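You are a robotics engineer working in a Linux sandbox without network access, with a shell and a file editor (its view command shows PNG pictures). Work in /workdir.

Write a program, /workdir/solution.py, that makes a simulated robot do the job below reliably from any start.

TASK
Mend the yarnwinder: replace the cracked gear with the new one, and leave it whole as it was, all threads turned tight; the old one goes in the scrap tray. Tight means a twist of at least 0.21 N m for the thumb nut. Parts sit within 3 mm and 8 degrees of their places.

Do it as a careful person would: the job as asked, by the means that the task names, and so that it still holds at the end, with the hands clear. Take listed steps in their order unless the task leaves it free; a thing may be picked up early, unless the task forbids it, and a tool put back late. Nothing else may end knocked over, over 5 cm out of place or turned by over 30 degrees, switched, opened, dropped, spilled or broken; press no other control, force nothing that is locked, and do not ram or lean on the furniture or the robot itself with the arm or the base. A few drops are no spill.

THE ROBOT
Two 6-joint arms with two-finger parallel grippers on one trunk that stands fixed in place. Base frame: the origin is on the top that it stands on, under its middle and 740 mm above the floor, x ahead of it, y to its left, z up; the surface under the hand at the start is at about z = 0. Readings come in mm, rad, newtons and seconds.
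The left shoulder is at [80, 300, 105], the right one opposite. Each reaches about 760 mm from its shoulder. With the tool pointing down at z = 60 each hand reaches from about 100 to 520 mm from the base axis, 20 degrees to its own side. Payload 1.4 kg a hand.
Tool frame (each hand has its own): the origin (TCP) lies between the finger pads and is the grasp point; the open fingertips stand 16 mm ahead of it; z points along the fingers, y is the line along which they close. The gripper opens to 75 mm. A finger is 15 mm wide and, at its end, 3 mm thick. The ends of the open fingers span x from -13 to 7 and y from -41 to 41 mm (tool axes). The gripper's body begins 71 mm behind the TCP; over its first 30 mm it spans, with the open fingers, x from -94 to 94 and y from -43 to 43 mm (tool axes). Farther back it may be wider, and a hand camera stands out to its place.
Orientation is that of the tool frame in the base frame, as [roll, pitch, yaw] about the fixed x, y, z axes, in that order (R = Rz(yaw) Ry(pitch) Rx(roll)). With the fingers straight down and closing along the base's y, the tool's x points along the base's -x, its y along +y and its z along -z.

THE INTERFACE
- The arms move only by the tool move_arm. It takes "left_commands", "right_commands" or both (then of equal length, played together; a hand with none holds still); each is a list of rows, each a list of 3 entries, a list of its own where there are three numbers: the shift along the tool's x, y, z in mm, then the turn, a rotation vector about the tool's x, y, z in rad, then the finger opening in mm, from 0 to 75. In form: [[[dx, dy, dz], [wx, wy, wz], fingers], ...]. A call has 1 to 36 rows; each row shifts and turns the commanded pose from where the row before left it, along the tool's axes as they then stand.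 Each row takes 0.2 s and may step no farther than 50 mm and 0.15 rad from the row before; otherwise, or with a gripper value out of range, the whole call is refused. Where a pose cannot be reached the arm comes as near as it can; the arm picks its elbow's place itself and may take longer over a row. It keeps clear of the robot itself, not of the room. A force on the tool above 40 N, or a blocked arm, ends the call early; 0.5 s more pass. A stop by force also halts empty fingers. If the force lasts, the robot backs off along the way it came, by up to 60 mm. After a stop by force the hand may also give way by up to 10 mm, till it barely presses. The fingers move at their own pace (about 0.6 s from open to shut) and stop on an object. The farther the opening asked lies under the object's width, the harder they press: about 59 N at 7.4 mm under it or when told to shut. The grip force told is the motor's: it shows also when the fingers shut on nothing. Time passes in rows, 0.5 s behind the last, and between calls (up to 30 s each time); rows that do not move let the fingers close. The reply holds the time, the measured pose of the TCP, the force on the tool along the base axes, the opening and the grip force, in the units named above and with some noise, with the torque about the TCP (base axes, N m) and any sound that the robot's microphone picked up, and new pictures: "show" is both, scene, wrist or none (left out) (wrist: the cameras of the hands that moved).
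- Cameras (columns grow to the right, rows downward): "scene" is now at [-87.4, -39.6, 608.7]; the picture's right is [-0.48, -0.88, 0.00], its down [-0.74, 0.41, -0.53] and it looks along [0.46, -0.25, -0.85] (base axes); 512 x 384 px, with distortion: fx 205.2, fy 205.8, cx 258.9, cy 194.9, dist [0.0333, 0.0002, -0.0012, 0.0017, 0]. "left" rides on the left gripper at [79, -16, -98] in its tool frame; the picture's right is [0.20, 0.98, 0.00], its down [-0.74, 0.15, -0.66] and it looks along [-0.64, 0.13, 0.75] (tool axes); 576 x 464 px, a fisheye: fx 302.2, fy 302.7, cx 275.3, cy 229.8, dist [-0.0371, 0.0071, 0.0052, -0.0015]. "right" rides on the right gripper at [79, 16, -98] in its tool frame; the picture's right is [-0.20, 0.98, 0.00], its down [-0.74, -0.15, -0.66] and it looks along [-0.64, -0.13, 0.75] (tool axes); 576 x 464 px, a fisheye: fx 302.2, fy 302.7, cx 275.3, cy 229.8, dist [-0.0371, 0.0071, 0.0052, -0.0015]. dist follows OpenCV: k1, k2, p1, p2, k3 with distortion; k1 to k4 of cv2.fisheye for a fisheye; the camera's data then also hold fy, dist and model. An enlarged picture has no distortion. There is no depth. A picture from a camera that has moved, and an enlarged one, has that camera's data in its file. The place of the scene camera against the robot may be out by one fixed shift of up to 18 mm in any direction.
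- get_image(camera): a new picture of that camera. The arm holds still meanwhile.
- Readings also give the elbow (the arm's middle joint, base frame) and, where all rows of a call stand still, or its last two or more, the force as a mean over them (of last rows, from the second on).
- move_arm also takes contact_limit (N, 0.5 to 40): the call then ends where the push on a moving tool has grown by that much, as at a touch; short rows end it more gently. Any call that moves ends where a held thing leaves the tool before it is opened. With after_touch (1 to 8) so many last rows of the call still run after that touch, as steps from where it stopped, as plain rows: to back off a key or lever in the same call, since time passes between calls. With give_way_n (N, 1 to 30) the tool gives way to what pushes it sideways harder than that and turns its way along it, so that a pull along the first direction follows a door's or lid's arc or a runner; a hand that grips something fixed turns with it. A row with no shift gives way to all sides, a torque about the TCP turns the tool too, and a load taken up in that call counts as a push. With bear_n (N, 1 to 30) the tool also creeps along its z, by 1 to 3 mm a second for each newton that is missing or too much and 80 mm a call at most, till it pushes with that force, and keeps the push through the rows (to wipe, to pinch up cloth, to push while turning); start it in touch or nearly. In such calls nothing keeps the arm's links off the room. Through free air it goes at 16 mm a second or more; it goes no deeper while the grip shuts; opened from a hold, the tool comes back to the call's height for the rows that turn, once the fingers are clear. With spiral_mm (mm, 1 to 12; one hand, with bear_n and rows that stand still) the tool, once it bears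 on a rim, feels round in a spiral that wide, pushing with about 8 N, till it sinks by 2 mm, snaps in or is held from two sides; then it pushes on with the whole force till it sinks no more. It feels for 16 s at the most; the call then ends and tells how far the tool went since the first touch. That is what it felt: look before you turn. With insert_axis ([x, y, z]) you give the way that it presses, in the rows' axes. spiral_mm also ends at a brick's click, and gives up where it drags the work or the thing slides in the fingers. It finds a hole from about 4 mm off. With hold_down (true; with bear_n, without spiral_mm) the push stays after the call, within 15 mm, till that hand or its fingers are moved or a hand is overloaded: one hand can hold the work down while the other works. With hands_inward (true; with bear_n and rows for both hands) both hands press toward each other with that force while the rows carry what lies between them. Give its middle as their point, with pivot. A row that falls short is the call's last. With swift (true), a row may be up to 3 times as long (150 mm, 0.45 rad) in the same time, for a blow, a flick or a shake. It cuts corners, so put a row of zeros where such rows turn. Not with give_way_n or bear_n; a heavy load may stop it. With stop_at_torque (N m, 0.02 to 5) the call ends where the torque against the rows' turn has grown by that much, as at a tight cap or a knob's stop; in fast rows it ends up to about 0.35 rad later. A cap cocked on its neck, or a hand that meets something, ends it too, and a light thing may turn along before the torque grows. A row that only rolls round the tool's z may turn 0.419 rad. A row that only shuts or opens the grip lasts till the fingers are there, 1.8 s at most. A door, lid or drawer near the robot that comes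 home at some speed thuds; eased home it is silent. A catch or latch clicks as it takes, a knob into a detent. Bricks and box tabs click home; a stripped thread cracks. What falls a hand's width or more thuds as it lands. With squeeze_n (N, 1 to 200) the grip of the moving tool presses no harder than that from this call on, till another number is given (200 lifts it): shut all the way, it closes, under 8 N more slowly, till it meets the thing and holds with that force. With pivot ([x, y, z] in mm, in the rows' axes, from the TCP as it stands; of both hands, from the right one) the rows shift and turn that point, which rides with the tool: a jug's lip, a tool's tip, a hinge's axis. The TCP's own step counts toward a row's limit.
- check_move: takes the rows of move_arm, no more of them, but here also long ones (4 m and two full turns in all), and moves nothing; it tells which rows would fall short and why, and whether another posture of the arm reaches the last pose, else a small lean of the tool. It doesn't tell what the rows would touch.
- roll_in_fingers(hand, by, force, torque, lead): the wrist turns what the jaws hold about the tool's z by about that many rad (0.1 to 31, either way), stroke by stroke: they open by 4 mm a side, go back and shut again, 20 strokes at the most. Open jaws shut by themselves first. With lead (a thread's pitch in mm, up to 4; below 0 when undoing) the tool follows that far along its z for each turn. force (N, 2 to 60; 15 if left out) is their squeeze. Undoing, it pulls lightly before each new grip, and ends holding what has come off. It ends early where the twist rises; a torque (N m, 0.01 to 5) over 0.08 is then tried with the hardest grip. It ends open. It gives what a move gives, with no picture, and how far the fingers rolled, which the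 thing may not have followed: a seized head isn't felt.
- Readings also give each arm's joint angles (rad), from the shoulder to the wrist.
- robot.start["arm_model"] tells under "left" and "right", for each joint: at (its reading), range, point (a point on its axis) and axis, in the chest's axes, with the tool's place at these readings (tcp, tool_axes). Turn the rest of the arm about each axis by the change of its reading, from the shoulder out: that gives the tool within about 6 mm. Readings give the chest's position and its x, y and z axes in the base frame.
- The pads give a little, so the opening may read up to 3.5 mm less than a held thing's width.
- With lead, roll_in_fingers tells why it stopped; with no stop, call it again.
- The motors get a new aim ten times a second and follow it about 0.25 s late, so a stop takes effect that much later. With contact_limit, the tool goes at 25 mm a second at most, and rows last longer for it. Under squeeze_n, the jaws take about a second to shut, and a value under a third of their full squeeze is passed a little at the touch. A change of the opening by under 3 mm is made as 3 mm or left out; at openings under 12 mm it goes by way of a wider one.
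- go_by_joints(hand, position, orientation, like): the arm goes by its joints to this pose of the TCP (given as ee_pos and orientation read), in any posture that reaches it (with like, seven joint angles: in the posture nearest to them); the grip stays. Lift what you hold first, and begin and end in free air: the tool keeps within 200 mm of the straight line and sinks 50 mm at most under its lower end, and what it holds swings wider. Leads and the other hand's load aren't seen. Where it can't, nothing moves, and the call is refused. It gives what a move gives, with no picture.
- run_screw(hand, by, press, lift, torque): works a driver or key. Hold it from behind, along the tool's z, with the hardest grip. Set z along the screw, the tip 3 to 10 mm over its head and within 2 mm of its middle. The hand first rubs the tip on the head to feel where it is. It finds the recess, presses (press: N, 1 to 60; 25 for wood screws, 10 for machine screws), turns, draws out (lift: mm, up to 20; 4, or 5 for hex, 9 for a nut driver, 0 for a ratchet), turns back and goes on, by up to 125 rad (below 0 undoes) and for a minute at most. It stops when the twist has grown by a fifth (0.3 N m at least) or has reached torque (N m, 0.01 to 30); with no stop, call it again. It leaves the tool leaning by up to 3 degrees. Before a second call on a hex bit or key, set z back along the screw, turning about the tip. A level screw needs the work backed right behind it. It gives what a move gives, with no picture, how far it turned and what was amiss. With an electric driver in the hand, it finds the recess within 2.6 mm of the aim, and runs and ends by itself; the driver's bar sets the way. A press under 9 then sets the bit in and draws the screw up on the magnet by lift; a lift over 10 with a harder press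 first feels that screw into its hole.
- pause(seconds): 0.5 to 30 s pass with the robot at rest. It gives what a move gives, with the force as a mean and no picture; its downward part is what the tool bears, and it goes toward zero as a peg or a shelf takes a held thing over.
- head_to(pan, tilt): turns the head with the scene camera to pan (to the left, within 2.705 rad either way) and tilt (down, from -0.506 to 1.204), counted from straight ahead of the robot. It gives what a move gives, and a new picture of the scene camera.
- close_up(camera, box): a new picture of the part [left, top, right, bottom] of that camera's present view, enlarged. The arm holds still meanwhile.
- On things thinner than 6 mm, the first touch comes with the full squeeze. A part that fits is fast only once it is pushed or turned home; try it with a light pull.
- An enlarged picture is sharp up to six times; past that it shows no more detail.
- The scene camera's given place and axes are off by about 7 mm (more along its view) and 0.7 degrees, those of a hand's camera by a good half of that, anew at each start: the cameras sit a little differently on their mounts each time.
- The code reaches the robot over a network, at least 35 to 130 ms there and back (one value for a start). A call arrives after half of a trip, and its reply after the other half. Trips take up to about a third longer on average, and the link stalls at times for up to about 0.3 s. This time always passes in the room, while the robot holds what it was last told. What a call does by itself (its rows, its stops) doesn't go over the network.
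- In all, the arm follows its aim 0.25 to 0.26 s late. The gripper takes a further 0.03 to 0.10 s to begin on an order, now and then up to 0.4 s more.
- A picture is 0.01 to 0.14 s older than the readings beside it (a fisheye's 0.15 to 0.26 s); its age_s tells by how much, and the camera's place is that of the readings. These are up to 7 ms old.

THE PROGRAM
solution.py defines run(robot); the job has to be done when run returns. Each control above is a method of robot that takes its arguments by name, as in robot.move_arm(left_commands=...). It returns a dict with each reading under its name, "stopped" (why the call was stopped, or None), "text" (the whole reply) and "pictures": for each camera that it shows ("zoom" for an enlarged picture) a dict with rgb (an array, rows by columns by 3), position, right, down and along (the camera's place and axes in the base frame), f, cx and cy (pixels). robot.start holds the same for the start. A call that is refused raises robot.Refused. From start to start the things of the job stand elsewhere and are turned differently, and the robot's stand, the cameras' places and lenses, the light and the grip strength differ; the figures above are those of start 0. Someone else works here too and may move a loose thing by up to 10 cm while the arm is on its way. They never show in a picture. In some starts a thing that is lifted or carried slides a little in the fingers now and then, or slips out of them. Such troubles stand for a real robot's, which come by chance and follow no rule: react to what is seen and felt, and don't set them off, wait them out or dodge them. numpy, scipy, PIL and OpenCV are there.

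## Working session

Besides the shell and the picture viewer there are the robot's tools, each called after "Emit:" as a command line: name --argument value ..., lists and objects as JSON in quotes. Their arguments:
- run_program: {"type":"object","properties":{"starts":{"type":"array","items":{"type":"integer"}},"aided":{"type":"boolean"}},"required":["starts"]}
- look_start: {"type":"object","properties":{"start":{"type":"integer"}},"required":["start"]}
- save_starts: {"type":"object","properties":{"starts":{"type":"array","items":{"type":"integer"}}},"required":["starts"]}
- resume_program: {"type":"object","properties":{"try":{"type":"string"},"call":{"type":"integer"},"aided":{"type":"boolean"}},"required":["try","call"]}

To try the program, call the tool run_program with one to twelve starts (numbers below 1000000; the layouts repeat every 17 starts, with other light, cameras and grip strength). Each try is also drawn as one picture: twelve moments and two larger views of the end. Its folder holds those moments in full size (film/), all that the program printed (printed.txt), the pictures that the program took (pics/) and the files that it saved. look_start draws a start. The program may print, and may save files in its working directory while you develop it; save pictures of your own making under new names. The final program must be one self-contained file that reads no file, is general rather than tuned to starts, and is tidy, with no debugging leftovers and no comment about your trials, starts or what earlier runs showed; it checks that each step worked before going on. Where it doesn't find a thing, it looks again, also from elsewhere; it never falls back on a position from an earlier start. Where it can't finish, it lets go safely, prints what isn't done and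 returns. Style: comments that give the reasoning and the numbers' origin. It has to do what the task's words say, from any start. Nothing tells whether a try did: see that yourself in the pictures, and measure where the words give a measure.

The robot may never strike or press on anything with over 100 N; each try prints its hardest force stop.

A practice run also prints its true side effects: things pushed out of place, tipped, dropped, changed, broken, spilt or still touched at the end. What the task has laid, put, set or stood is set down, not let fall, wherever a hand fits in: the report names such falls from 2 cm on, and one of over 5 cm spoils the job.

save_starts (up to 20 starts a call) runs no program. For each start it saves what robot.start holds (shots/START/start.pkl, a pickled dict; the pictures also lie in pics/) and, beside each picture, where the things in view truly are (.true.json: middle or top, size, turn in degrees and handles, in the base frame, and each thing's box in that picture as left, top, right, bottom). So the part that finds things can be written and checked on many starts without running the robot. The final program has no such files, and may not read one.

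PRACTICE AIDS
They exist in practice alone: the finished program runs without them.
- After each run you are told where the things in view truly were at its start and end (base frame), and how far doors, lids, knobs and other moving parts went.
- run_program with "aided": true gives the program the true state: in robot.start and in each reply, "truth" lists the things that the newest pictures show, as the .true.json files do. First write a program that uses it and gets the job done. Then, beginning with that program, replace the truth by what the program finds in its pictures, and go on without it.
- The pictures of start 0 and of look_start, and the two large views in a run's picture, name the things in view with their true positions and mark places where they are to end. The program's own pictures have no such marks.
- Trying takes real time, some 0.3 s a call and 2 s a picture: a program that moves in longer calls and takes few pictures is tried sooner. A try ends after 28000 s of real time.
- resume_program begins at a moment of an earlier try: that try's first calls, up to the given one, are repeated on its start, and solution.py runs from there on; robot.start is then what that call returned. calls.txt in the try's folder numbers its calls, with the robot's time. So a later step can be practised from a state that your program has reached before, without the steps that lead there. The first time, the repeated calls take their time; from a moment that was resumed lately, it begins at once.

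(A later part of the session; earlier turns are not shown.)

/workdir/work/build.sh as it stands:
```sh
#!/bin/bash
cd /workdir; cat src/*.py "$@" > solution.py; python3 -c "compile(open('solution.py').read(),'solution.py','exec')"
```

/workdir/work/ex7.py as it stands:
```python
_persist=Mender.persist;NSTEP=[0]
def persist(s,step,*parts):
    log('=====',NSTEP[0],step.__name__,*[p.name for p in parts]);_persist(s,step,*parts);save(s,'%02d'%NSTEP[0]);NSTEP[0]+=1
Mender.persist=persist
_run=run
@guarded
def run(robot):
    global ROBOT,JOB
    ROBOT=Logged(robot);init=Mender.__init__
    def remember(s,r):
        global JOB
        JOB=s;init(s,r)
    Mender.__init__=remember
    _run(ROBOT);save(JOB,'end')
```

```bash
cd /workdir && grep -n "PRINT\|meet the robot" runs/056_start225/log.txt | cut -c1-260; n=$(grep -n "meet the robot" runs/056_start225/log.txt | head -1 | cut -d: -f1); sed -n "$((n-25)),$((n+75))p" runs/056_start225/log.txt | cut -c1-220
```

```text
279:PRINT moved
331:PRINT Setback: the double gear slipped out of the fingers.
613:      [657 move_arm] right hand out of reach, approached as far as the arm can: row 2 (row 2: the arm would meet the robot's body; short by 8.0 mm and 0.0 rad)
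614:PRINT Setback: the right arm did not get there: out of reach.
621:      [663 move_arm] right hand out of reach, approached as far as the arm can: row 2 (row 2: the arm would meet the robot's body; short by 6.0 mm and 0.0 rad)
622:PRINT Setback: the right arm did not get there: out of reach.
629:      [669 move_arm] right hand out of reach, approached as far as the arm can: row 2 (row 2: the arm would meet the robot's body; short by 6.0 mm and 0.0 rad)
630:PRINT Setback: the right arm did not get there: out of reach.
838:PRINT The yarnwinder is mended.
      fit249 BASE+BAR q0.90 len236 [ 0.2  0.6 -0.2 -0.1 -0.  -0.2]
      fit250 BASE+BAR q0.91 len238 [ 0.2  0.4 -0.3 -0.2 -0.  -0.2]
   straddle   #634 t1159 l [329.7  89.9  87.6] yaw 68 lean 12 r-c [-0.1  0.4  0.   0.1  0.   0. ] F [-0.  0.  2.] Mz -0.03 w 40.3
   twist      #636 t1162 l [329.7  89.2  87.5] yaw 66 lean 12 r-c [-0.1 -0.3 -0.1 -0.2  0.   2.6] F [-1.  0.  3.] Mz 0.33 w 28.8
   twist      #637 t1163 l [329.6  89.3  87.5] yaw 64 lean 12 r-c [-0.2 -0.1 -0.1 -0.   0.1  2.4] F [-0.  0.  3.] Mz 0.28 w 28.8
   twist      #638 t1165 l [329.6  89.5  87.4] yaw 62 lean 12 r-c [-0.2  0.  -0.2 -0.2 -0.1  1.9] F [ 4. -2.  5.] Mz 0.22 w 28.6
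   twist      #639 t1166 l [329.8  89.7  87.3] yaw 59 lean 12 r-c [-0.   0.2 -0.3  0.2 -0.   1.6] F [-3.  4.  0.] Mz 0.17 w 28.3
   twist      #640 t1168 l [329.9  90.1  87.4] yaw 58 lean 12 r-c [ 0.1  0.6 -0.2  0.2 -0.1  2.2] F [ 3. -2.  5.] Mz 0.26 w 28.3
   twist      #641 t1169 l [330.   90.7  87.6] yaw 56 lean 12 r-c [ 0.2  1.2 -0.   0.1 -0.1  2.6] F [ 3. -2.  5.] Mz 0.38 w 28.1
   twist      #642 t1170 l [330.4  91.1  87.4] yaw 55 lean 12 r-c [ 0.6  1.7 -0.2 -0.   0.1  2.9] F [ 1. -1.  4.] Mz 0.38 w 28.1
   twist      #643 t1172 l [330.2  91.1  87.5] yaw 53 lean 12 r-c [ 0.4  1.6 -0.2  0.  -0.   3.5] F [ 3. -1.  6.] Mz 0.52 w 28.1
   twist      #644 t1173 l [330.2  91.1  87.5] yaw 52 lean 12 r-c [ 0.4  1.7 -0.2 -0.1 -0.2  3.9] F [ 4. -1.  6.] Mz 0.63 w 28.1
== checkpoint 15 call 646 t 1176.3
===== 16 put_on crank
      fit251 TRAY q0.47 len169 [31.7 25.7 -0.7 -5.5 -6.3 24.7]
      fit252 TRAY q0.38 len154 [23.  24.2  0.1 -0.4 -0.8 29.1]
      fit253 TRAY q0.19 len54 [12.1 -6.7 -0.1  0.5 -0.3  7.2]
      fit254 TRAY q0.16 len54 [18.4 15.6 -0.2 -1.  -0.7 -7.7]
      fit255 TRAY q0.21 len79 [33.9 -9.4 -1.  -4.1 -4.   4.9]
      fit256 TRAY q0.46 len145 [ 28.4 -11.3  -0.3  -0.4  -1.1  14.2]
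   travel     #654 t1182 l [197.  467.  154.1] yaw 51 lean 10 r-c [-1.3 -0.  -0.4  0.1  0.1  0.3] F [-1. -2. -3.] Mz 0.04 w 40.1
   travel     #655 t1188 r [ 63.6 -94.5  64.2] yaw 33 lean 19 r-c [-0.8 -2.3 -1.2 -0.4  0.1  0.2] F [ 1. -3. -2.] Mz 0.06 w 75.0
      fit257 BASE+BAR q0.97 len135 [-0.   0.6  1.2  0.3  0.2 -0.1]
      fit258 CRANK q0.91 len82 [ 0.3 -0.7  0.2  0.4  0.7  0.2]
      #656 crank at [ 69.6 -87.1   0.2] est-true [ 0.7 -0.9 -0.4] yaw 12.7/12 tilt 0.8/0
      [657 move_arm] right hand out of reach, approached as far as the arm can: row 2 (row 2: the arm would meet the robot's body; short by 8.0 mm and 0.0 rad)
PRINT Setback: the right arm did not get there: out of reach.
   TROUBLE    #657 t1190 r [ 63.9 -93.5  59.4] yaw 33 lean 20 r-c [0. 0. 0. 0. 0. 0.] F [0. 0. 2.] Mz -0.01 w 46.0
== checkpoint t657 call 657 t 1189.6
   travel     #661 t1197 r [ 70.2 -90.4  66.2] yaw 42 lean 10 r-c [ 0.6 -0.9 -0.2 -0.1 -0.2 -0.4] F [-1. -3. -1.] Mz -0.03 w 75.0
      fit259 BASE+BAR q0.84 len106 [ 1.3  0.   0.2  0.1  0.3 -0. ]
      fit260 CRANK q0.86 len80 [ 0.1  0.2 -0.3 -0.   0.1 -0.3]
      #662 crank at [ 69.7 -86.9  -0.1] est-true [ 0.7 -0.6 -0.7] yaw 12.4/12 tilt 0.9/0
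      [663 move_arm] right hand out of reach, approached as far as the arm can: row 2 (row 2: the arm would meet the robot's body; short by 6.0 mm and 0.0 rad)
PRINT Setback: the right arm did not get there: out of reach.
   TROUBLE    #663 t1198 r [ 69.1 -89.8  60.5] yaw 42 lean 10 r-c [0. 0. 0. 0. 0. 0.] F [ 1. -1.  2.] Mz -0.02 w 46.0
== checkpoint t663 call 663 t 1198.5
   travel     #667 t1208 r [ 63.1 -93.3  67.2] yaw 23 lean 39 r-c [ 0.6 -1.2  0.3 -0.2 -0.1  0.3] F [ 1. -3. -1.] Mz 0.01 w 75.0
      fit261 BASE+BAR q0.87 len337 [ 4.  -0.2  1.5  0.4  0.6 -0.1]
      fit262 CRANK q0.89 len73 [-2.8  0.7 -0.2 -0.2 -0.4  0.6]
      #668 crank at [ 66.8 -86.7  -0.3] est-true [-2.3 -0.6 -1. ] yaw 13.0/12 tilt 0.5/0
      [669 move_arm] right hand out of reach, approached as far as the arm can: row 2 (row 2: the arm would meet the robot's body; short by 6.0 mm and 0.0 rad)
PRINT Setback: the right arm did not get there: out of reach.
   TROUBLE    #669 t1209 r [ 59.4 -91.8  59.6] yaw 23 lean 40 r-c [0. 0. 0. 0. 0. 0.] F [-2.  0.  1.] Mz -0.02 w 46.0
== checkpoint t669 call 669 t 1209.2
      fit263 TRAY q0.30 len67 [ 54.  -42.3  -0.9  -0.1  -0.8  42.1]
      fit264 TRAY q0.14 len46 [44.5  3.6 -0.3 -0.6 -0.1 16.6]
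      fit265 TRAY q0.70 len180 [ 37.7 -38.7  -0.    1.   -2.1  13.1]
      fit266 TRAY q0.84 len230 [ 44.7 -22.5  -1.4   0.7  -0.1  15.3]
      fit267 TRAY q0.23 len82 [ 10.   33.9   0.6   0.5  -0.2 -14.8]
      fit268 TRAY q0.10 len34 [  6.6  23.1   0.1  -0.1   0.  -13.8]
   travel     #679 t1222 r [ 198.1 -466.6  153.9] yaw -50 lean 9 r-c [-0.9  0.3 -0.5  0.2  0.2  0.2] F [-1.  3. -2.] Mz 0.0 w 58.0
   travel     #681 t1232 l [ 70.3 -85.8  71.2] yaw -147 lean 31 r-c [-0.9 -1.1  1.8 -0.3  0.   0.1] F [-0. -0.  2.] Mz 0.03 w 75.0
      fit269 BASE+BAR q0.00 len0 [0. 0. 0. 0. 0. 0.]
      fit270 CRANK q0.77 len73 [-0.1 -1.3  0.3 -0.4 -0.1 -0.7]
      #682 crank at [ 67.  -88.1   0.1] est-true [-2.1 -1.6 -0.6] yaw 12.3/12 tilt 0.4/0
      fit271 BASE+BAR q0.00 len0 [0. 0. 0. 0. 0. 0.]
      fit272 CRANK q0.81 len149 [ 2.4 -0.6  0.4 -0.   0.2  0.4]
      #685 crank at [ 69.5 -88.1   0.5] est-true [ 0.4 -1.8 -0.2] yaw 12.7/12 tilt 0.6/0
   reach_for  #686 t1236 l [ 75.  -83.7  20. ] yaw -148 lean 30 r-c [-0.1  0.3  0.4  0.2 -0.1 -0.1] F [-1.  0.  2.] Mz 0.02 w 46.0
   close_on   #687 t1238 l [ 74.5 -84.   18.8] yaw -148 lean 30 r-c [-0.6  0.1 -0.9 -0.  -0.1 -0.2] F [ 0. -1.  2.] Mz 0.02 w 28.8
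      fit273 BASE+BAR q0.00 len0 [0. 0. 0. 0. 0. 0.]
      fit274 CRANK q0.78 len78 [-0.7 -0.2  0.3 -0.1  1.6 -0.6]
      #690 crank at [ 69.1 -89.   40. ] est-true [-0.3 -1.   1. ] yaw 13.2/13 tilt 0.8/0
   lift       #690 t1241 l [ 75.2 -85.3  58.2] yaw -148 lean 30 r-c [-0.  -1.3 -3.5 -0.4 -0.  -0.2] F [-0. -1. -3.] Mz 0.0 w 28.8
   travel     #691 t1245 l [160.   95.5  55.3] yaw -161 lean 31 r-c [ 0.4 -1.1 -1.1 -0.1 -0.   0.1] F [ 2. -2. -0.] Mz 0.06 w 28.8
      fit275 TRAY q0.49 len179 [31.9 26.  -0.7 -5.8 -6.2 25. ]
      fit276 TRAY q0.41 len163 [24.5 25.   0.1 -0.3 -0.7 29.1]
      fit277 TRAY q0.17 len50 [-5.8 18.9 -0.2  0.6 -1.1  7.8]
      fit278 TRAY q0.15 len37 [13.2  8.8  0.  -0.1 -0.4 11.4]
      fit279 TRAY q0.23 len87 [44.  -9.  -1.7 -5.6 -1.  14.2]
      fit280 TRAY q0.44 len139 [ 25.8 -11.8  -0.3  -0.6  -0.6  14.9]
      fit281 BASE+BAR q0.00 len0 [0. 0. 0. 0. 0. 0.]
      fit282 BASE+BAR q0.00 len0 [0. 0. 0. 0. 0. 0.]
      fit283 CRANK q0.65 len32 [-0.  -0.1  0.1 -0.1  0.6  0.8]
      #700 crank at [153.   93.2  37.1] est-true [-1.5  2.8  0.1] yaw -0.4/1 tilt 1.0/2
   touch      #702 t1250 l [158.5  99.   18.1] yaw -161 lean 32 r-c [0. 0. 0. 0. 0. 0.] F [-2.  2. -2.] Mz 0.02 w 28.8
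         above seat -70.0 est-true [-2.9  3.  -0.7] yaw 0.0/1 tilt 0.3/0
      fit284 BASE+BAR q0.00 len0 [0. 0. 0. 0. 0. 0.]
      fit285 CRANK q0.80 len73 [-0.1  0.2  0.5 -0.   0.2  1.6]
      #705 crank at [151.1  97.1   0.5] est-true [-3.   2.8 -0.3] yaw 1.6/1 tilt 0.2/0
   travel     #706 t1261 l [149.5  97.   66.9] yaw -29 lean 10 r-c [-0.1 -0.3  0.2 -0.2  0.1 -0.3] F [-1.  3. -2.] Mz -0.04 w 74.8
      fit286 BASE+BAR q0.90 len83 [-0.6 -0.1 -0.1  0.2 -0.1 -0.5]
      fit287 CRANK q0.91 len83 [ 2.5 -2.5 -0.2 -0.4  0.5  0.2]
      #707 crank at [153.7  94.6  -0.2] est-true [-0.4  0.4 -0.8] yaw 1.9/1 tilt 0.7/0
      fit288 BASE+BAR q0.90 len61 [ 0.6  0.1 -0.6  0.1 -0.   0.2]
      fit289 CRANK q0.91 len168 [-0.4  0.1  0.4 -0.2  0.2  0. ]
      #710 crank at [153.3  94.7   0.2] est-true [-0.7  0.6 -0.4] yaw 1.9/1 tilt 1.0/0
   reach_for  #711 t1265 l [152.   95.4  19.4] yaw -28 lean 10 r-c [-0.  -0.1  0.4  0.1 -0.1 -0.1] F [-0.  0.  2.] Mz 0.01 w 45.8
   close_on   #712 t1267 l [151.6  96.5  18.3] yaw -28 lean 10 r-c [-0.4  0.9 -0.7  0.1 -0.1  0. ] F [ 1. -2.  1.] Mz 0.0 w 29.2
      fit290 BASE+BAR q0.97 len92 [ 0.2  0.2  0.5 -0.1  0.1  0.1]
      fit291 CRANK q0.91 len164 [ 0.7 -0.  -0.2 -0.6  0.3 -0.9]
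      #715 crank at [154.1  94.3  40.8] est-true [-0.9  0.9  0.2] yaw 2.9/3 tilt 0.7/1
   lift       #715 t1270 l [152.7  95.3  58.8] yaw -28 lean 10 r-c [ 1.  -0.3 -1.9 -0.4 -0.4  0.1] F [ 0.  0. -3.] Mz 0.01 w 29.2
   travel     #716 t1274 l [329.7  22.5 124.1] yaw -32 lean 10 r-c [-0.1  0.6  0.8  0.  -0.  -0.2] F [-1.  0.  1.] Mz -0.09 w 29.2
      fit292 BASE+BAR q0.92 len526 [-0.3  0.7 -1.3 -0.   0.2 -0. ]
      fit293 CRANK q0.89 len159 [-0.   0.1 -0.  -0.1 -0.1 -0.1]
      #718 crank at [331.6  21.1 107.4] est-true [ 0.5 -1.1  0.5] yaw -0.2/0 tilt 0.3/1
      fit294 BASE+BAR q0.92 len505 [-0.4 -0.7  0.1 -0.1 -0.  -0.1]
      fit295 CRANK q0.90 len162 [ 0.3 -0.1 -0.2  0.1  0.1  0.1]
      #722 crank at [331.5  21.1  99.9] est-true [ 0.4 -0.1  1.1] yaw -0.1/0 tilt 0.2/1
```

```bash
cd /workdir && cat src/f_plan.py; sed -n 1,371p src/g_bench.py
```

```text
# ---------------------------------------------------------------- keeping clear

AMPLE = 30.0  # more room than this makes no difference
YAWS = np.arange(-180, 180, 10) * DEG


class Trouble(Exception):
    """A step went wrong; the text says how."""


class Blocked(Trouble):
    """No way was found, and nothing has moved."""


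class Thing:
    def __init__(self, name, shape, T):
        self.name, self.shape, self.pose = name, shape, T
        self.lost, self.doubt = False, None  # doubt: the covariance that the last look left


def clearance(poses, points, things, ample=AMPLE):
    """For each tool pose: the least distance from points that ride with the tool to the things."""
    P = points @ poses[:, :3, :3].transpose(0, 2, 1) + poses[:, None, :3, 3]
    room = np.full(len(poses), ample)
    x, y, z = np.moveaxis(P, -1, 0)
    for thing in things:
        corners = carry(thing.pose, thing.shape.corners)
        low, high = corners.min(0) - ample, corners.max(0) + ample
        near = np.nonzero((z < high[2]) & (x > low[0]) & (x < high[0]) & (y > low[1]) & (y < high[1]))
        np.minimum.at(room, near[0], thing.shape.distance(carry(inv(thing.pose), P[near])))
    return room


def lowest(poses, points):
    return (poses[:, 2, :3] @ points.T).min(1) + poses[:, 2, 3]


def route(arm, goal, things, points, count):
    """Corner poses of a clear way to the goal: the shortest of a lazily checked road map, with a fine for
    tight places. A held part only turns about the vertical on the way. None if `count` poses give no way."""
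    start, steady, rng = arm.tool, bool(arm.held), np.random.default_rng(count)
    ends = np.array([start, goal])
    errors = [gap(start, arm.read), gap(goal, arm.reading_for(goal))]

    def judge(poses):
        """Room to the things and the table, and the joints' room (rad)."""
        apart = np.linalg.norm(poses[:, None, :3, 3] - ends[:, :3, 3], axis=2) + 1e-6
        joints = arm.chain.solve(nudged_all(poses, -(apart[:, ::-1] / apart.sum(1, keepdims=True)) @ errors))[1]
        return np.minimum(clearance(poses, points, things), lowest(poses, points)), joints

    climb = goal[2, 3] - start[2, 3]
    nodes = [raised(T, max(0, up) + height) for T, up in zip(ends, (climb, -climb)) for height in (1, 10, 25, 50, 90)]
    nodes += [raised(T, 20) for T in ends] + [T @ inv(arm.hold) for T in (arm.held.trail if steady else ())]
    foot = arm.chain.point[0]
    polar = np.array([(arm.bearing(p), np.hypot(*(p - foot)[:2])) for p in ends[:, :3, 3]])
    turn = np.diff(wrap(hand_yaw(ends) - polar[:, 0]) + polar[:, 0])[0]
    for k in range(count):
        # The other poses are strewn ever wider: about the arc that the arm would swing along, and about ways
        # that do the shifts and the turn one after another.
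        T, width = ends[k % 2], k / count
        if k % 4 < 2:
            bearing, reach = polar[0] + (rng.random() ** 2 * (1 - 2 * (k % 2)) % 1) * (polar[1] - polar[0])
            p = carry(upright(*foot, bearing), (reach, 0, 0)) + rng.normal(0, 15 + 90 * width, 3)
            swing = wrap(arm.bearing(p) - arm.bearing(T[:3, 3])) + rng.normal(0, 0.5 * width)
        else:
            shares = np.clip(rng.uniform(-0.7, 1.7, 4), 0, 1)
            p = start[:3, 3] + shares[:3] * (goal - start)[:3, 3]
            p += rng.normal(0, 40 + 90 * width, 3) * (rng.random(3) < 0.5)
            swing = (shares[3] - k % 2) * turn
        low, high = np.sort(ends[:, 2, 3])
        p[2] = rng.uniform(high if k % 8 > 3 else low, max(230 - 70 * steady, high + 20))
        lean = pose(turn=(0, 0 if steady else -rng.uniform(0, 30) * DEG, 0))
        nodes.append(upright(*p, swing) @ pose(-T[:3, 3]) @ T @ lean)
    room, joints = judge(np.array(nodes))
    nodes = np.concatenate([ends, np.array(nodes)[(room > 10) & (joints > 0.05)]])
    room, joints = judge(ends)
    least_room, least_joints = min(6, room.min() - 1.5), min(0.02, joints.min() - 0.01)

    flat = np.c_[nodes[:, :3, 3], 70 * nodes[:, :3, :3].reshape(-1, 9)]
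    length = np.linalg.norm(flat[:, None] - flat, axis=2)
    # Nearly half a turn might be made the other way round once the poses are set right, so 150 degrees is the most.
    too_far = np.einsum("aij,bij->ab", nodes[:, :3, :3], nodes[:, :3, :3]) < 1 + 2 * np.cos(150 * DEG)
    cost, checked = np.where(too_far, np.inf, 1.4 * length + 60), np.zeros(length.shape, bool)
    for left in range(count + 30, -1, -1):
        # In the last round, only ways that are known to be clear are left.
        total, before = dijkstra(np.where(checked | (left > 0), cost, np.inf), indices=1, return_predecessors=True)
        if np.isinf(total[0]):
            return None
        path = [0]
        while path[-1] != 1:
            path.append(before[path[-1]])
        fresh = [(a, b) for a, b in zip(path, path[1:]) if not checked[a, b]]
        if not fresh:
            return list(nodes[path[1:]])
        for a, b in fresh:
            shares = np.linspace(0, 1, int(length[a, b] / 8) + 2)
            room, joints = judge(nudged_all(nodes[a], np.outer(shares, gap(nodes[b], nodes[a]))))
            # Some 40 mm from a corner the hand is at full speed and strays most, so tight places count more there.
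            speed = np.minimum(1, np.minimum(shares, 1 - shares) * length[a, b] / 40)
            fine = (12 * np.maximum(0, 1 - room / 22) ** 2 + 150 * speed * np.maximum(0, 1 - room / 16) ** 2).mean()
            clear = room.min() > least_room and joints.min() > least_joints
            cost[a, b] = cost[b, a] = length[a, b] * (1 + fine) + 60 if clear else np.inf
            checked[a, b] = checked[b, a] = True


# ---------------------------------------------------------------- what stands where

FULL_TURN = 2 * np.pi
LEANS = np.array([0, 10, 20, 30, 40]) * DEG
TOOTH = {NUT: FULL_TURN / 16, OLD_GEAR: FULL_TURN / 24, NEW_GEAR: FULL_TURN / 24, DOUBLE: FULL_TURN / 20}
# Where else a fallen part can be taken, as (x, z, width): across something round, and by the faces of its wheel.
KNOBS = {OLD_GEAR: [(0, 44, 24)], NEW_GEAR: [(0, 44, 24)], DOUBLE: [(0, 5, 33)], CONE: [(0, 58, 32.5)],
         CRANK: [(-40.3, 26, 15.8)]}
RIMS = {OLD_GEAR: (24, 5, 10), NEW_GEAR: (24, 5, 10), DOUBLE: (22, 17, 10), CONE: (27, 1.7, 3.4)}
HEAD_TURNS = [(-0.5, 1.0), (0.1, 1.0), (0.7, 1.0), (-1.1, 1.0), (0.0, 0.6)]


class Lost(Trouble):
    """A thing is not in the fingers, or not where it was."""

    def __init__(self, thing, text):
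        super().__init__("the %s %s" % (thing.name, text))
        thing.lost = True


class Part(Thing):
    """A part of the winder. The fingertips take it `low` above its foot, across `width`. It meets the winder
    when its foot is down at `entry`. A part that is not round belongs on its seat one way only."""

    def __init__(self, name, shape, seat, width, low, entry, squeeze=22):
        super().__init__(name, shape, seat)
        self.seat, self.low, self.entry = seat, low, entry
        self.handle = self.usual = (0, low, width)  # where it is being taken, as (x, z, width)
        self.squeeze, self.seated, self.scrapped, self.spot = squeeze, True, False, None
        self.trail = []  # poses that it has been carried through, which help to find the way back
        self.round = shape not in (BAR, CRANK)

    @property
    def width(self):
        return self.handle[2]

    @property
    def wide(self):
        """The opening for taking it."""
        return self.width + (11 if self.shape is NUT else 26 if self.by_rim else 16)

    @property
    def by_rim(self):
        return self.handle == RIMS.get(self.shape)

    def grasp(self, yaw, lean=0.0):
        """The tool's pose in the part's frame. A leaning fingertip's corner hangs lower; coming from the side or
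        from below, the fingertips have to reach past the part's middle."""
        height = self.low + 5.8 * (abs(np.sin(lean)) if np.cos(lean) > 0 else 1)
        past = 4 * (abs(np.sin(lean)) > 0.7)
        return hand_pose((0, 0, height), yaw, lean) @ pose((2.5 * (self.shape is NUT), 0, past))

    def grasps(self, leans=LEANS):
        # The bar is taken across; turned by more than 30 degrees, a finger would come down on the crank's arm.
        yaws = {BAR: YAWS[9::18], CRANK: YAWS[np.abs(np.sin(YAWS)) < 0.51]}.get(self.shape, YAWS)
        return self.roomy([self.grasp(yaw, lean) for lean in leans for yaw in yaws])

    def roomy(self, grasps):
        """Those of the grasps in which the open hand is clear of the part itself."""
        grasps, points = np.array(grasps), hand_skin(self.wide)
        return grasps[clearance(grasps, points[points[:, 2] < 5], [Thing("", self.shape, np.eye(4))]) > 3]

    def handles(self):
        """Makes each place where the fallen part can be taken its handle in turn, and gives the grasps there."""
        leans = np.arange(-180, 180, 10) * DEG
        self.handle = self.usual
        yield self.grasps(leans)
        for x, z, width in KNOBS.get(self.shape, ()):
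            self.handle = x, z, width
            yield self.roomy([hand_pose((x, 0, z), yaw, lean) @ pose((0, 0, 4)) for lean in leans for yaw in YAWS])
        if self.shape in RIMS:
            x, z, _ = self.handle = RIMS[self.shape]
            # The fingers may come at a slant: shutting, they turn the wheel square to them.
            yield self.roomy([upright(yaw=yaw) @ pose((x + 7, 0, z), (0, slant * DEG, 0))
                              @ hand_pose((0, 0, -7), side * 90 * DEG)
                              for yaw in YAWS for slant in (65, 90, 115) for side in (1, -1)])
        self.handle = self.usual

    def tumbles(self):
        """Ways to lie after a short fall; about the vertical they may be turned any way."""
        if self.shape is BAR:
            turns = [(0, 0), (6, 0), (-6, 0), (15, 0), (-15, 0), (0, 20), (0, -20), (0, 45), (0, -45), (0, 90)]
        elif self.round:
            tilts = (0, 20, 45, 90) if self.shape in STUBBY else (0, 14, 28, 42, 70, 100, 120, 140, 160)
            turns = [(tilt, 0) for tilt in tilts]
        else:
            turns = [(0, 0), (20, 0), (-20, 0), (0, 20), (0, -20), (0, 45), (0, -45), (0, -140)]
            turns += [(side * tilt, 0) for side in (1, -1) for tilt in (45, 80, 100)]
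        return [pose(turn=np.array([*turn, 0]) * DEG) @ pose((0, 0, -self.shape.height / 2)) for turn in turns]

    def lookalikes(self):
        """Its pose, and those that a single view could take for it: upended, on either end, or on its side."""
        if self.shape not in STUBBY:
            return [self.pose]
        middle = STUBBY[self.shape] * UP
        point, over = carry(self.pose, middle), pose(turn=(np.pi, 0, 0))
        poses = [self.pose @ pose(middle) @ over, pose(point), pose(point) @ over]
        poses += [upright(*point, yaw * DEG) @ pose(turn=(np.pi / 2, 0, 0)) for yaw in range(0, 360, 24)]
        return [self.pose] + [T @ pose(-middle) for T in poses]

    def wrong_end(self, picture, T):
        """From 0 to 1: how badly the end that faces the camera matches. The mouth of a bore is darker than its rim
        by 0.6 or more; the cap has none at its top."""
        facing = unit(inv(T)[:3, 3] - STUBBY.get(self.shape, 0) * UP)[2]
        if self.shape not in STUBBY or abs(facing) < 0.2:
            return 0.0
        dark = np.clip(picture.darkness(T @ pose((facing > 0) * self.shape.height * UP)) / 0.6, 0, 1)
        return dark if facing > 0 and self.shape is CAP else 1 - dark

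    def at_rest(self, T):
        """T, set level if it is as good as standing on the table, and else raised out of the table."""
        if T[2, 3] < 4 + 3 * (self.shape is NUT) and tilt_of(T) < (2 if self.shape is BAR else 7) * DEG:
            return level(T)
        return raised(T, max(0, -carry(T, self.shape.corners)[:, 2].min()))

    def alike(self, T):
        """The poses that are as good as T."""
        return np.array([T @ upright(yaw=a * DEG) for a in range(0, 360, 30 if self.round else 360)])

    def fills(self, opening):
        return 0.6 * self.width - 1 < opening < self.width + 5

    def over_seat(self, T):
        return np.linalg.norm((T - self.seat)[:2, 3]) < 12 and tilt_of(T) < 20 * DEG

    def rise(self, T):
        """How far the part has to rise from T to be clear."""
        return max(5, self.entry + 9 - T[2, 3]) if self.over_seat(T) else np.clip(100 - T[2, 3], 15, 40)


class Bench:
    """Keeps track of all things. Its frame is the base frame, shifted so that the winder stands where the head's
    camera first shows it; every camera is then set right by the winder."""

    def __init__(self, robot):
        self.robot = robot
        self.arms = [Arm(robot, side) for side in ("right", "left")]
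        self.stand = Thing("stand", STAND, np.eye(4))
        self.room, self.fixed = [self.stand], []  # the room is only kept clear of; what is fixed also shows in pictures
        self.parts, self.tray, self.leaflet = {}, None, None
        self.head_read, self.head_error = np.eye(4), np.eye(4)

    def lay_out(self, W):
        """Sets up the whole winder at W. The parts are listed in the order in which they come off."""
        self.base = Thing("winder", BASE, W)
        self.pinion = Thing("cone pinion", PINION, W @ upright(0, PINION_Y, 20))
        self.room, self.fixed = [self.stand] + [Thing("wall", WALL, W @ T) for T in WALLS], [self.base, self.pinion]
        for name, shape, y, z, *handling in (
                ("yarn cone", CONE, PINION_Y, 70, 37, 25, 84),
                ("axle cap", CAP, GEAR_Y, 85, 22, 2.5, 94, 45),
                ("crank", CRANK, GEAR_Y, 70, 30, 2, 94),
                ("left nut", NUT, STUD_Y, 66.8, 29.5, 5, 86),
                ("right nut", NUT, -STUD_Y, 66.8, 29.5, 5, 86),
                ("bridge bar", BAR, 0, 56, 42, 2, 94, 30),
                ("double gear", DOUBLE, 0, 20, 19.6, 24, 72),
                ("cracked gear", OLD_GEAR, GEAR_Y, 20, 24, 28, 94)):
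            self.parts[name] = Part(name, shape, W @ upright(0, y, z), *handling)

    def things(self, *but):
        """All that stands about."""
        but += tuple(arm.held for arm in self.arms)
        return [t for t in self.room + self.fixed + [self.tray] + list(self.parts.values()) if t and t not in but]

    def other(self, arm):
        return self.arms[arm is self.arms[0]]

    def loose(self):
        """What stands free on the table."""
        return [t for t in self.things(*self.room, *self.fixed) if t.pose[2, 3] < 2 and not t.lost]

    def on_table(self, points, margin=0.0):
        """Those of the points that lie on the table, so far in from its edges, and not under the robot's stand."""
        inside = TABLE_TOP.distance(carry(inv(self.base.pose), points)) < -margin
        return points[inside & (STAND.distance(points + 2 * UP) > 6)]

    def seated(self, *shapes):
        return [p for p in self.parts.values() if p.seated and p.shape in shapes]

    # ------------------------------------------------------------ looking at things whose place is known

    def calibrate(self, arm):
        """Finds where the camera sits on the hand, from the fingers."""
        if not arm.calibrated:
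            pictures, hand = [arm.picture(), arm.picture([150, 110, 400, 330])], arm.hand_shapes()
            fit = Fit(pictures, hand[:2], hand[2:], inv(arm.mount), spread(3.5, 0.2)).search().refine()
            if fit.quality > 0.6:
                arm.mount, arm.calibrated = arm.mount @ inv(fit.motion()), True
        return arm.calibrated

    def view(self, arm, things):
        """Things as (shape, pose in the frame of the hand's camera)."""
        if arm.held:
            arm.held.pose = arm.tool @ arm.hold
        camera = inv(arm.tool @ arm.mount)
        return [(t.shape, camera @ t.pose) for t in things]

    def cover(self, arm, but):
        """All that may hide something from the hand's camera."""
        things = [t for t in self.things(*self.room) + [arm.held] if t and t not in but and not t.lost]
        return self.view(arm, things) + arm.hand_shapes()

    def pictures(self, arm, thing=None):
        """A picture from the hand, and an enlarged one of the thing."""
        pictures = [arm.picture()]
        if thing:
            (shape, T), = self.view(arm, [thing])
            pictures.append(arm.picture(pictures[0].box_round(carry(T, shape.corners), 25, 70, 140)))
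        return pictures

    def sight(self, arm, pictures):
        """Learns from the winder, if it shows, where the hand truly is."""
        tool, doubt = arm.tool, arm.drift.doubt(arm.q, arm.travel)
        if arm.held and arm.held.shape is BAR and arm.held.over_seat(tool @ arm.hold):
            return False  # the bar hides all but one edge, which would mislead
        group = [self.base] + (self.seated(BAR) if arm.drift.seen else self.seated(BAR, NUT, CONE, CAP))
        camera = inv(tool @ arm.mount)
        fit = Fit(pictures, self.view(arm, group), self.cover(arm, group), camera @ pose(tool[:3, 3]),
                  2 * doubt + spread(0.7, 0.2)).search().refine()
        if fit.quality < 0.6 or fit.length < 50 or fit.surprise() > 5:
            return False
        # The drift is told what the edges alone say; few edges leave some directions wide open.
        noise = np.linalg.inv(fit.information + np.linalg.inv(spread(300, 60)))
        error = gap(inv(fit.motion() @ camera) @ inv(arm.mount), arm.read)
        arm.drift.add(arm.q, arm.travel, error - (noise @ fit.pull - fit.step), noise)
        return True

    def locate(self, arm, pictures, thing, doubt):
        """Fits a thing's pose to the pictures; doubt is about its foot, in its own axes or, held, in the tool's.
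        Gives the share of its outline that was found, or 0 if that is too little."""
        group = self.view(arm, [thing])
        about = arm.tool @ pose((0, 0, 10)) if arm.held is thing else thing.pose
        if thing.shape in TOOTH:
            axis = about[:3, :3].T @ thing.pose[:3, 2]
            lever = np.r_[np.cross(axis, about[:3, :3].T @ (about - thing.pose)[:3, 3]), axis]
            doubt = doubt + np.outer(lever, lever) * (TOOTH[thing.shape] / 3) ** 2
        fit = Fit(pictures, group, self.cover(arm, [thing]), inv(arm.tool @ arm.mount) @ about, doubt).search().refine()
        found = fit.quality > thing.shape.plain and fit.length > 12
        if found:
            thing.pose = about @ pose(fit.step[:3], fit.step[3:]) @ inv(about) @ thing.pose
            thing.doubt = np.linalg.inv(fit.information + np.linalg.inv(doubt))
            if arm.held is thing:
                arm.hold = inv(arm.tool) @ thing.pose
        return fit.quality * found

    def look(self, arm, thing=None, doubt=None, close=False):
        """Whether the hand's camera shows the thing, or with none given the winder."""
        pictures = self.pictures(arm, thing if close else None)
        sighted = self.sight(arm, pictures)
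        return self.locate(arm, pictures, thing, doubt) if thing else sighted

    def check_hold(self, arm):
        part = arm.held
        if part and ("left the tool" in arm.reply["text"] or not part.fills(arm.width)):
            part.pose, arm.held = arm.tool @ arm.hold, None
            raise Lost(part, "slipped out of the fingers")

    def look_at_held(self, arm, close=True):
        """Whether the part shows in the fingers. It can only have slid along them or tipped between them."""
        self.check_hold(arm)
        pictures, hold = self.pictures(arm, arm.held if close else None), arm.hold
        self.sight(arm, pictures)
        if self.locate(arm, pictures, arm.held, spread((1, 0.7, 1), (1, 2, 1.5))):
            return True
        for tip in (0, 30, -30, 60, -60, 90, -90):
            arm.hold = pose((0, 0, 10), (0, tip * DEG, 0)) @ pose((0, 0, -10)) @ hold
            if self.locate(arm, pictures, arm.held, spread((4, 1, 5), (2, 14, 4))):
                return True
        arm.hold = hold
        return False

    def need_held(self, arm):
        if not self.look_at_held(arm):
            raise Trouble("the %s does not show in the fingers as it should" % arm.held.name)

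    # ------------------------------------------------------------ searching with the cameras where they are

    def steadfast(self):
        """What cannot have been moved, as (shape, pose)."""
        return [(t.shape, t.pose) for t in self.things(*self.room, *self.loose()) if not t.lost]

    def head_eye(self):
        picture = snap(self.robot, "scene")
        if Arm.length(picture.read, self.head_read) > 2:
            # The head has turned, and its error with it.
            group = [self.base] + self.seated(BAR, CONE)
            eye = Eye(self.robot, "scene", picture, picture.read @ self.head_error, [])
            quality, W = eye.fit(relative(group, self.base.pose), self.base.pose, spread(10, 0.8),
                                 relative(self.things(*self.room, *group), self.base.pose))
            if quality > 0.6:
                self.head_error = inv(picture.read) @ self.base.pose @ inv(W) @ eye.camera
            self.head_read = picture.read
        hiding = self.steadfast() + [arm.limbs() for arm in self.arms] + [(STAND, np.eye(4))]
        hiding += [(arm.held.shape, arm.tool @ arm.hold) for arm in self.arms if arm.held]
        return Eye(self.robot, "scene", picture, picture.read @ self.head_error, hiding)

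    def hand_eye(self, arm):
        picture = arm.picture()
        self.sight(arm, [picture])
        camera = arm.tool @ arm.mount
        in_hand = arm.hand_shapes() + self.view(arm, [arm.held] if arm.held else [])
        hiding = [(shape, camera @ T) for shape, T in in_hand]
        hiding += self.steadfast() + [self.other(arm).limbs(), (STAND, np.eye(4))]
        return Eye(self.robot, arm.side, picture, camera, hiding)

    def spot_thing(self, eye, thing, reach=np.inf, flat=True):
        """Looks for a thing within reach of where it was: flat on the free table, or else lying anyhow on anything."""
        points = self.on_table(TABLE[np.linalg.norm((TABLE - thing.pose[:3, 3])[:, :2], axis=1) < reach])
        # Seen flatter than 24 degrees, the table's places run together with what is far behind them.
        points = points[unit(eye.camera[:3, 3] - points)[:, 2] > 0.4]
        points = thinned(points, 14 if thing.shape in (TRAY, BAR) else 7)
        if flat:
            points = points[clearance(standing(points), np.array([2 * UP]), self.things(thing)) > 6]
        if not len(points):
            return False
        # Neither a fall nor a shove turns the long bar far.
        turns = np.arange(-30, 31, 6) if thing.shape is BAR else np.arange(0, 360, 15 if flat else 30)
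        yaws = yaw_of(thing.pose) + turns * DEG
        if flat:
            # The tray is nearly square, so it is tried both ways.
            rests = [np.eye(4), upright(yaw=90 * DEG)] if thing.shape is TRAY else [np.eye(4)]
            guesses = [(rests, standing(points, yaws[:{TRAY: 6, BAR: None, CRANK: None}.get(thing.shape, 1)]))]
        else:
            points = eye.tinged(thing.shape, points)
            below = [(t.shape, t.pose) for t in self.things(thing, self.leaflet, *self.room) if not t.lost]
            guesses = [([rest], lowered(standing(points, yaws), carry(rest, thing.shape.skin), below))
                       for rest in thing.tumbles()]
        T = eye.find(thing.shape, guesses, [(t.shape, t.pose) for t in self.loose() if t is not thing], flat)
        if T is not None:
            thing.pose = T
        return T is not None

    def review(self, eye):
        """Whether a loose thing has been moved; that may be by up to 100 mm. What is hidden is taken to have stayed."""
        moved = False
        for thing in self.loose():
            before = thing.pose
            if not eye.shows_in_place(thing) and self.spot_thing(eye, thing, 125):
                if np.linalg.norm((thing.pose - before)[:2, 3]) > 15:
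                    moved = True
                else:
                    thing.pose = before
        return moved

    def find_winder(self):
        self.lay_out(np.eye(4))
        group = [self.base] + self.seated(BAR, NUT, CONE, CAP, CRANK)
        for turn in [None] + HEAD_TURNS:
            if turn:
                self.robot.head_to(pan=turn[0], tilt=turn[1])
            picture = snap(self.robot, "scene")
            eye = Eye(self.robot, "scene", picture, picture.read, [])
            W = eye.find_winder(relative(group, np.eye(4)), relative(self.things(*self.room, *group), np.eye(4)))
            if W is not None:
                self.lay_out(level(W))
                self.head_read, self.head_error = picture.read, inv(picture.read) @ level(W) @ inv(W) @ picture.read
                return
        self.parts.clear()
        raise Trouble("the yarnwinder is nowhere to be seen")

    def find_leaflet(self):
        if not self.leaflet and (T := self.head_eye().find_leaflet()) is not None:
            self.leaflet = Thing("leaflet", LEAFLET, T)
            self.fixed.append(self.leaflet)
        return bool(self.leaflet)


def relative(things, T):
    """Things as (shape, pose in the frame T)."""
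    return [(t.shape, inv(T) @ t.pose) for t in things]
```

```bash
cd /workdir && work/build.sh work/dev.py work/ex7.py work/ex13.py && df -h /workdir | tail -1
```

```text
/dev/vda        252G   24G   58G  30% /
```

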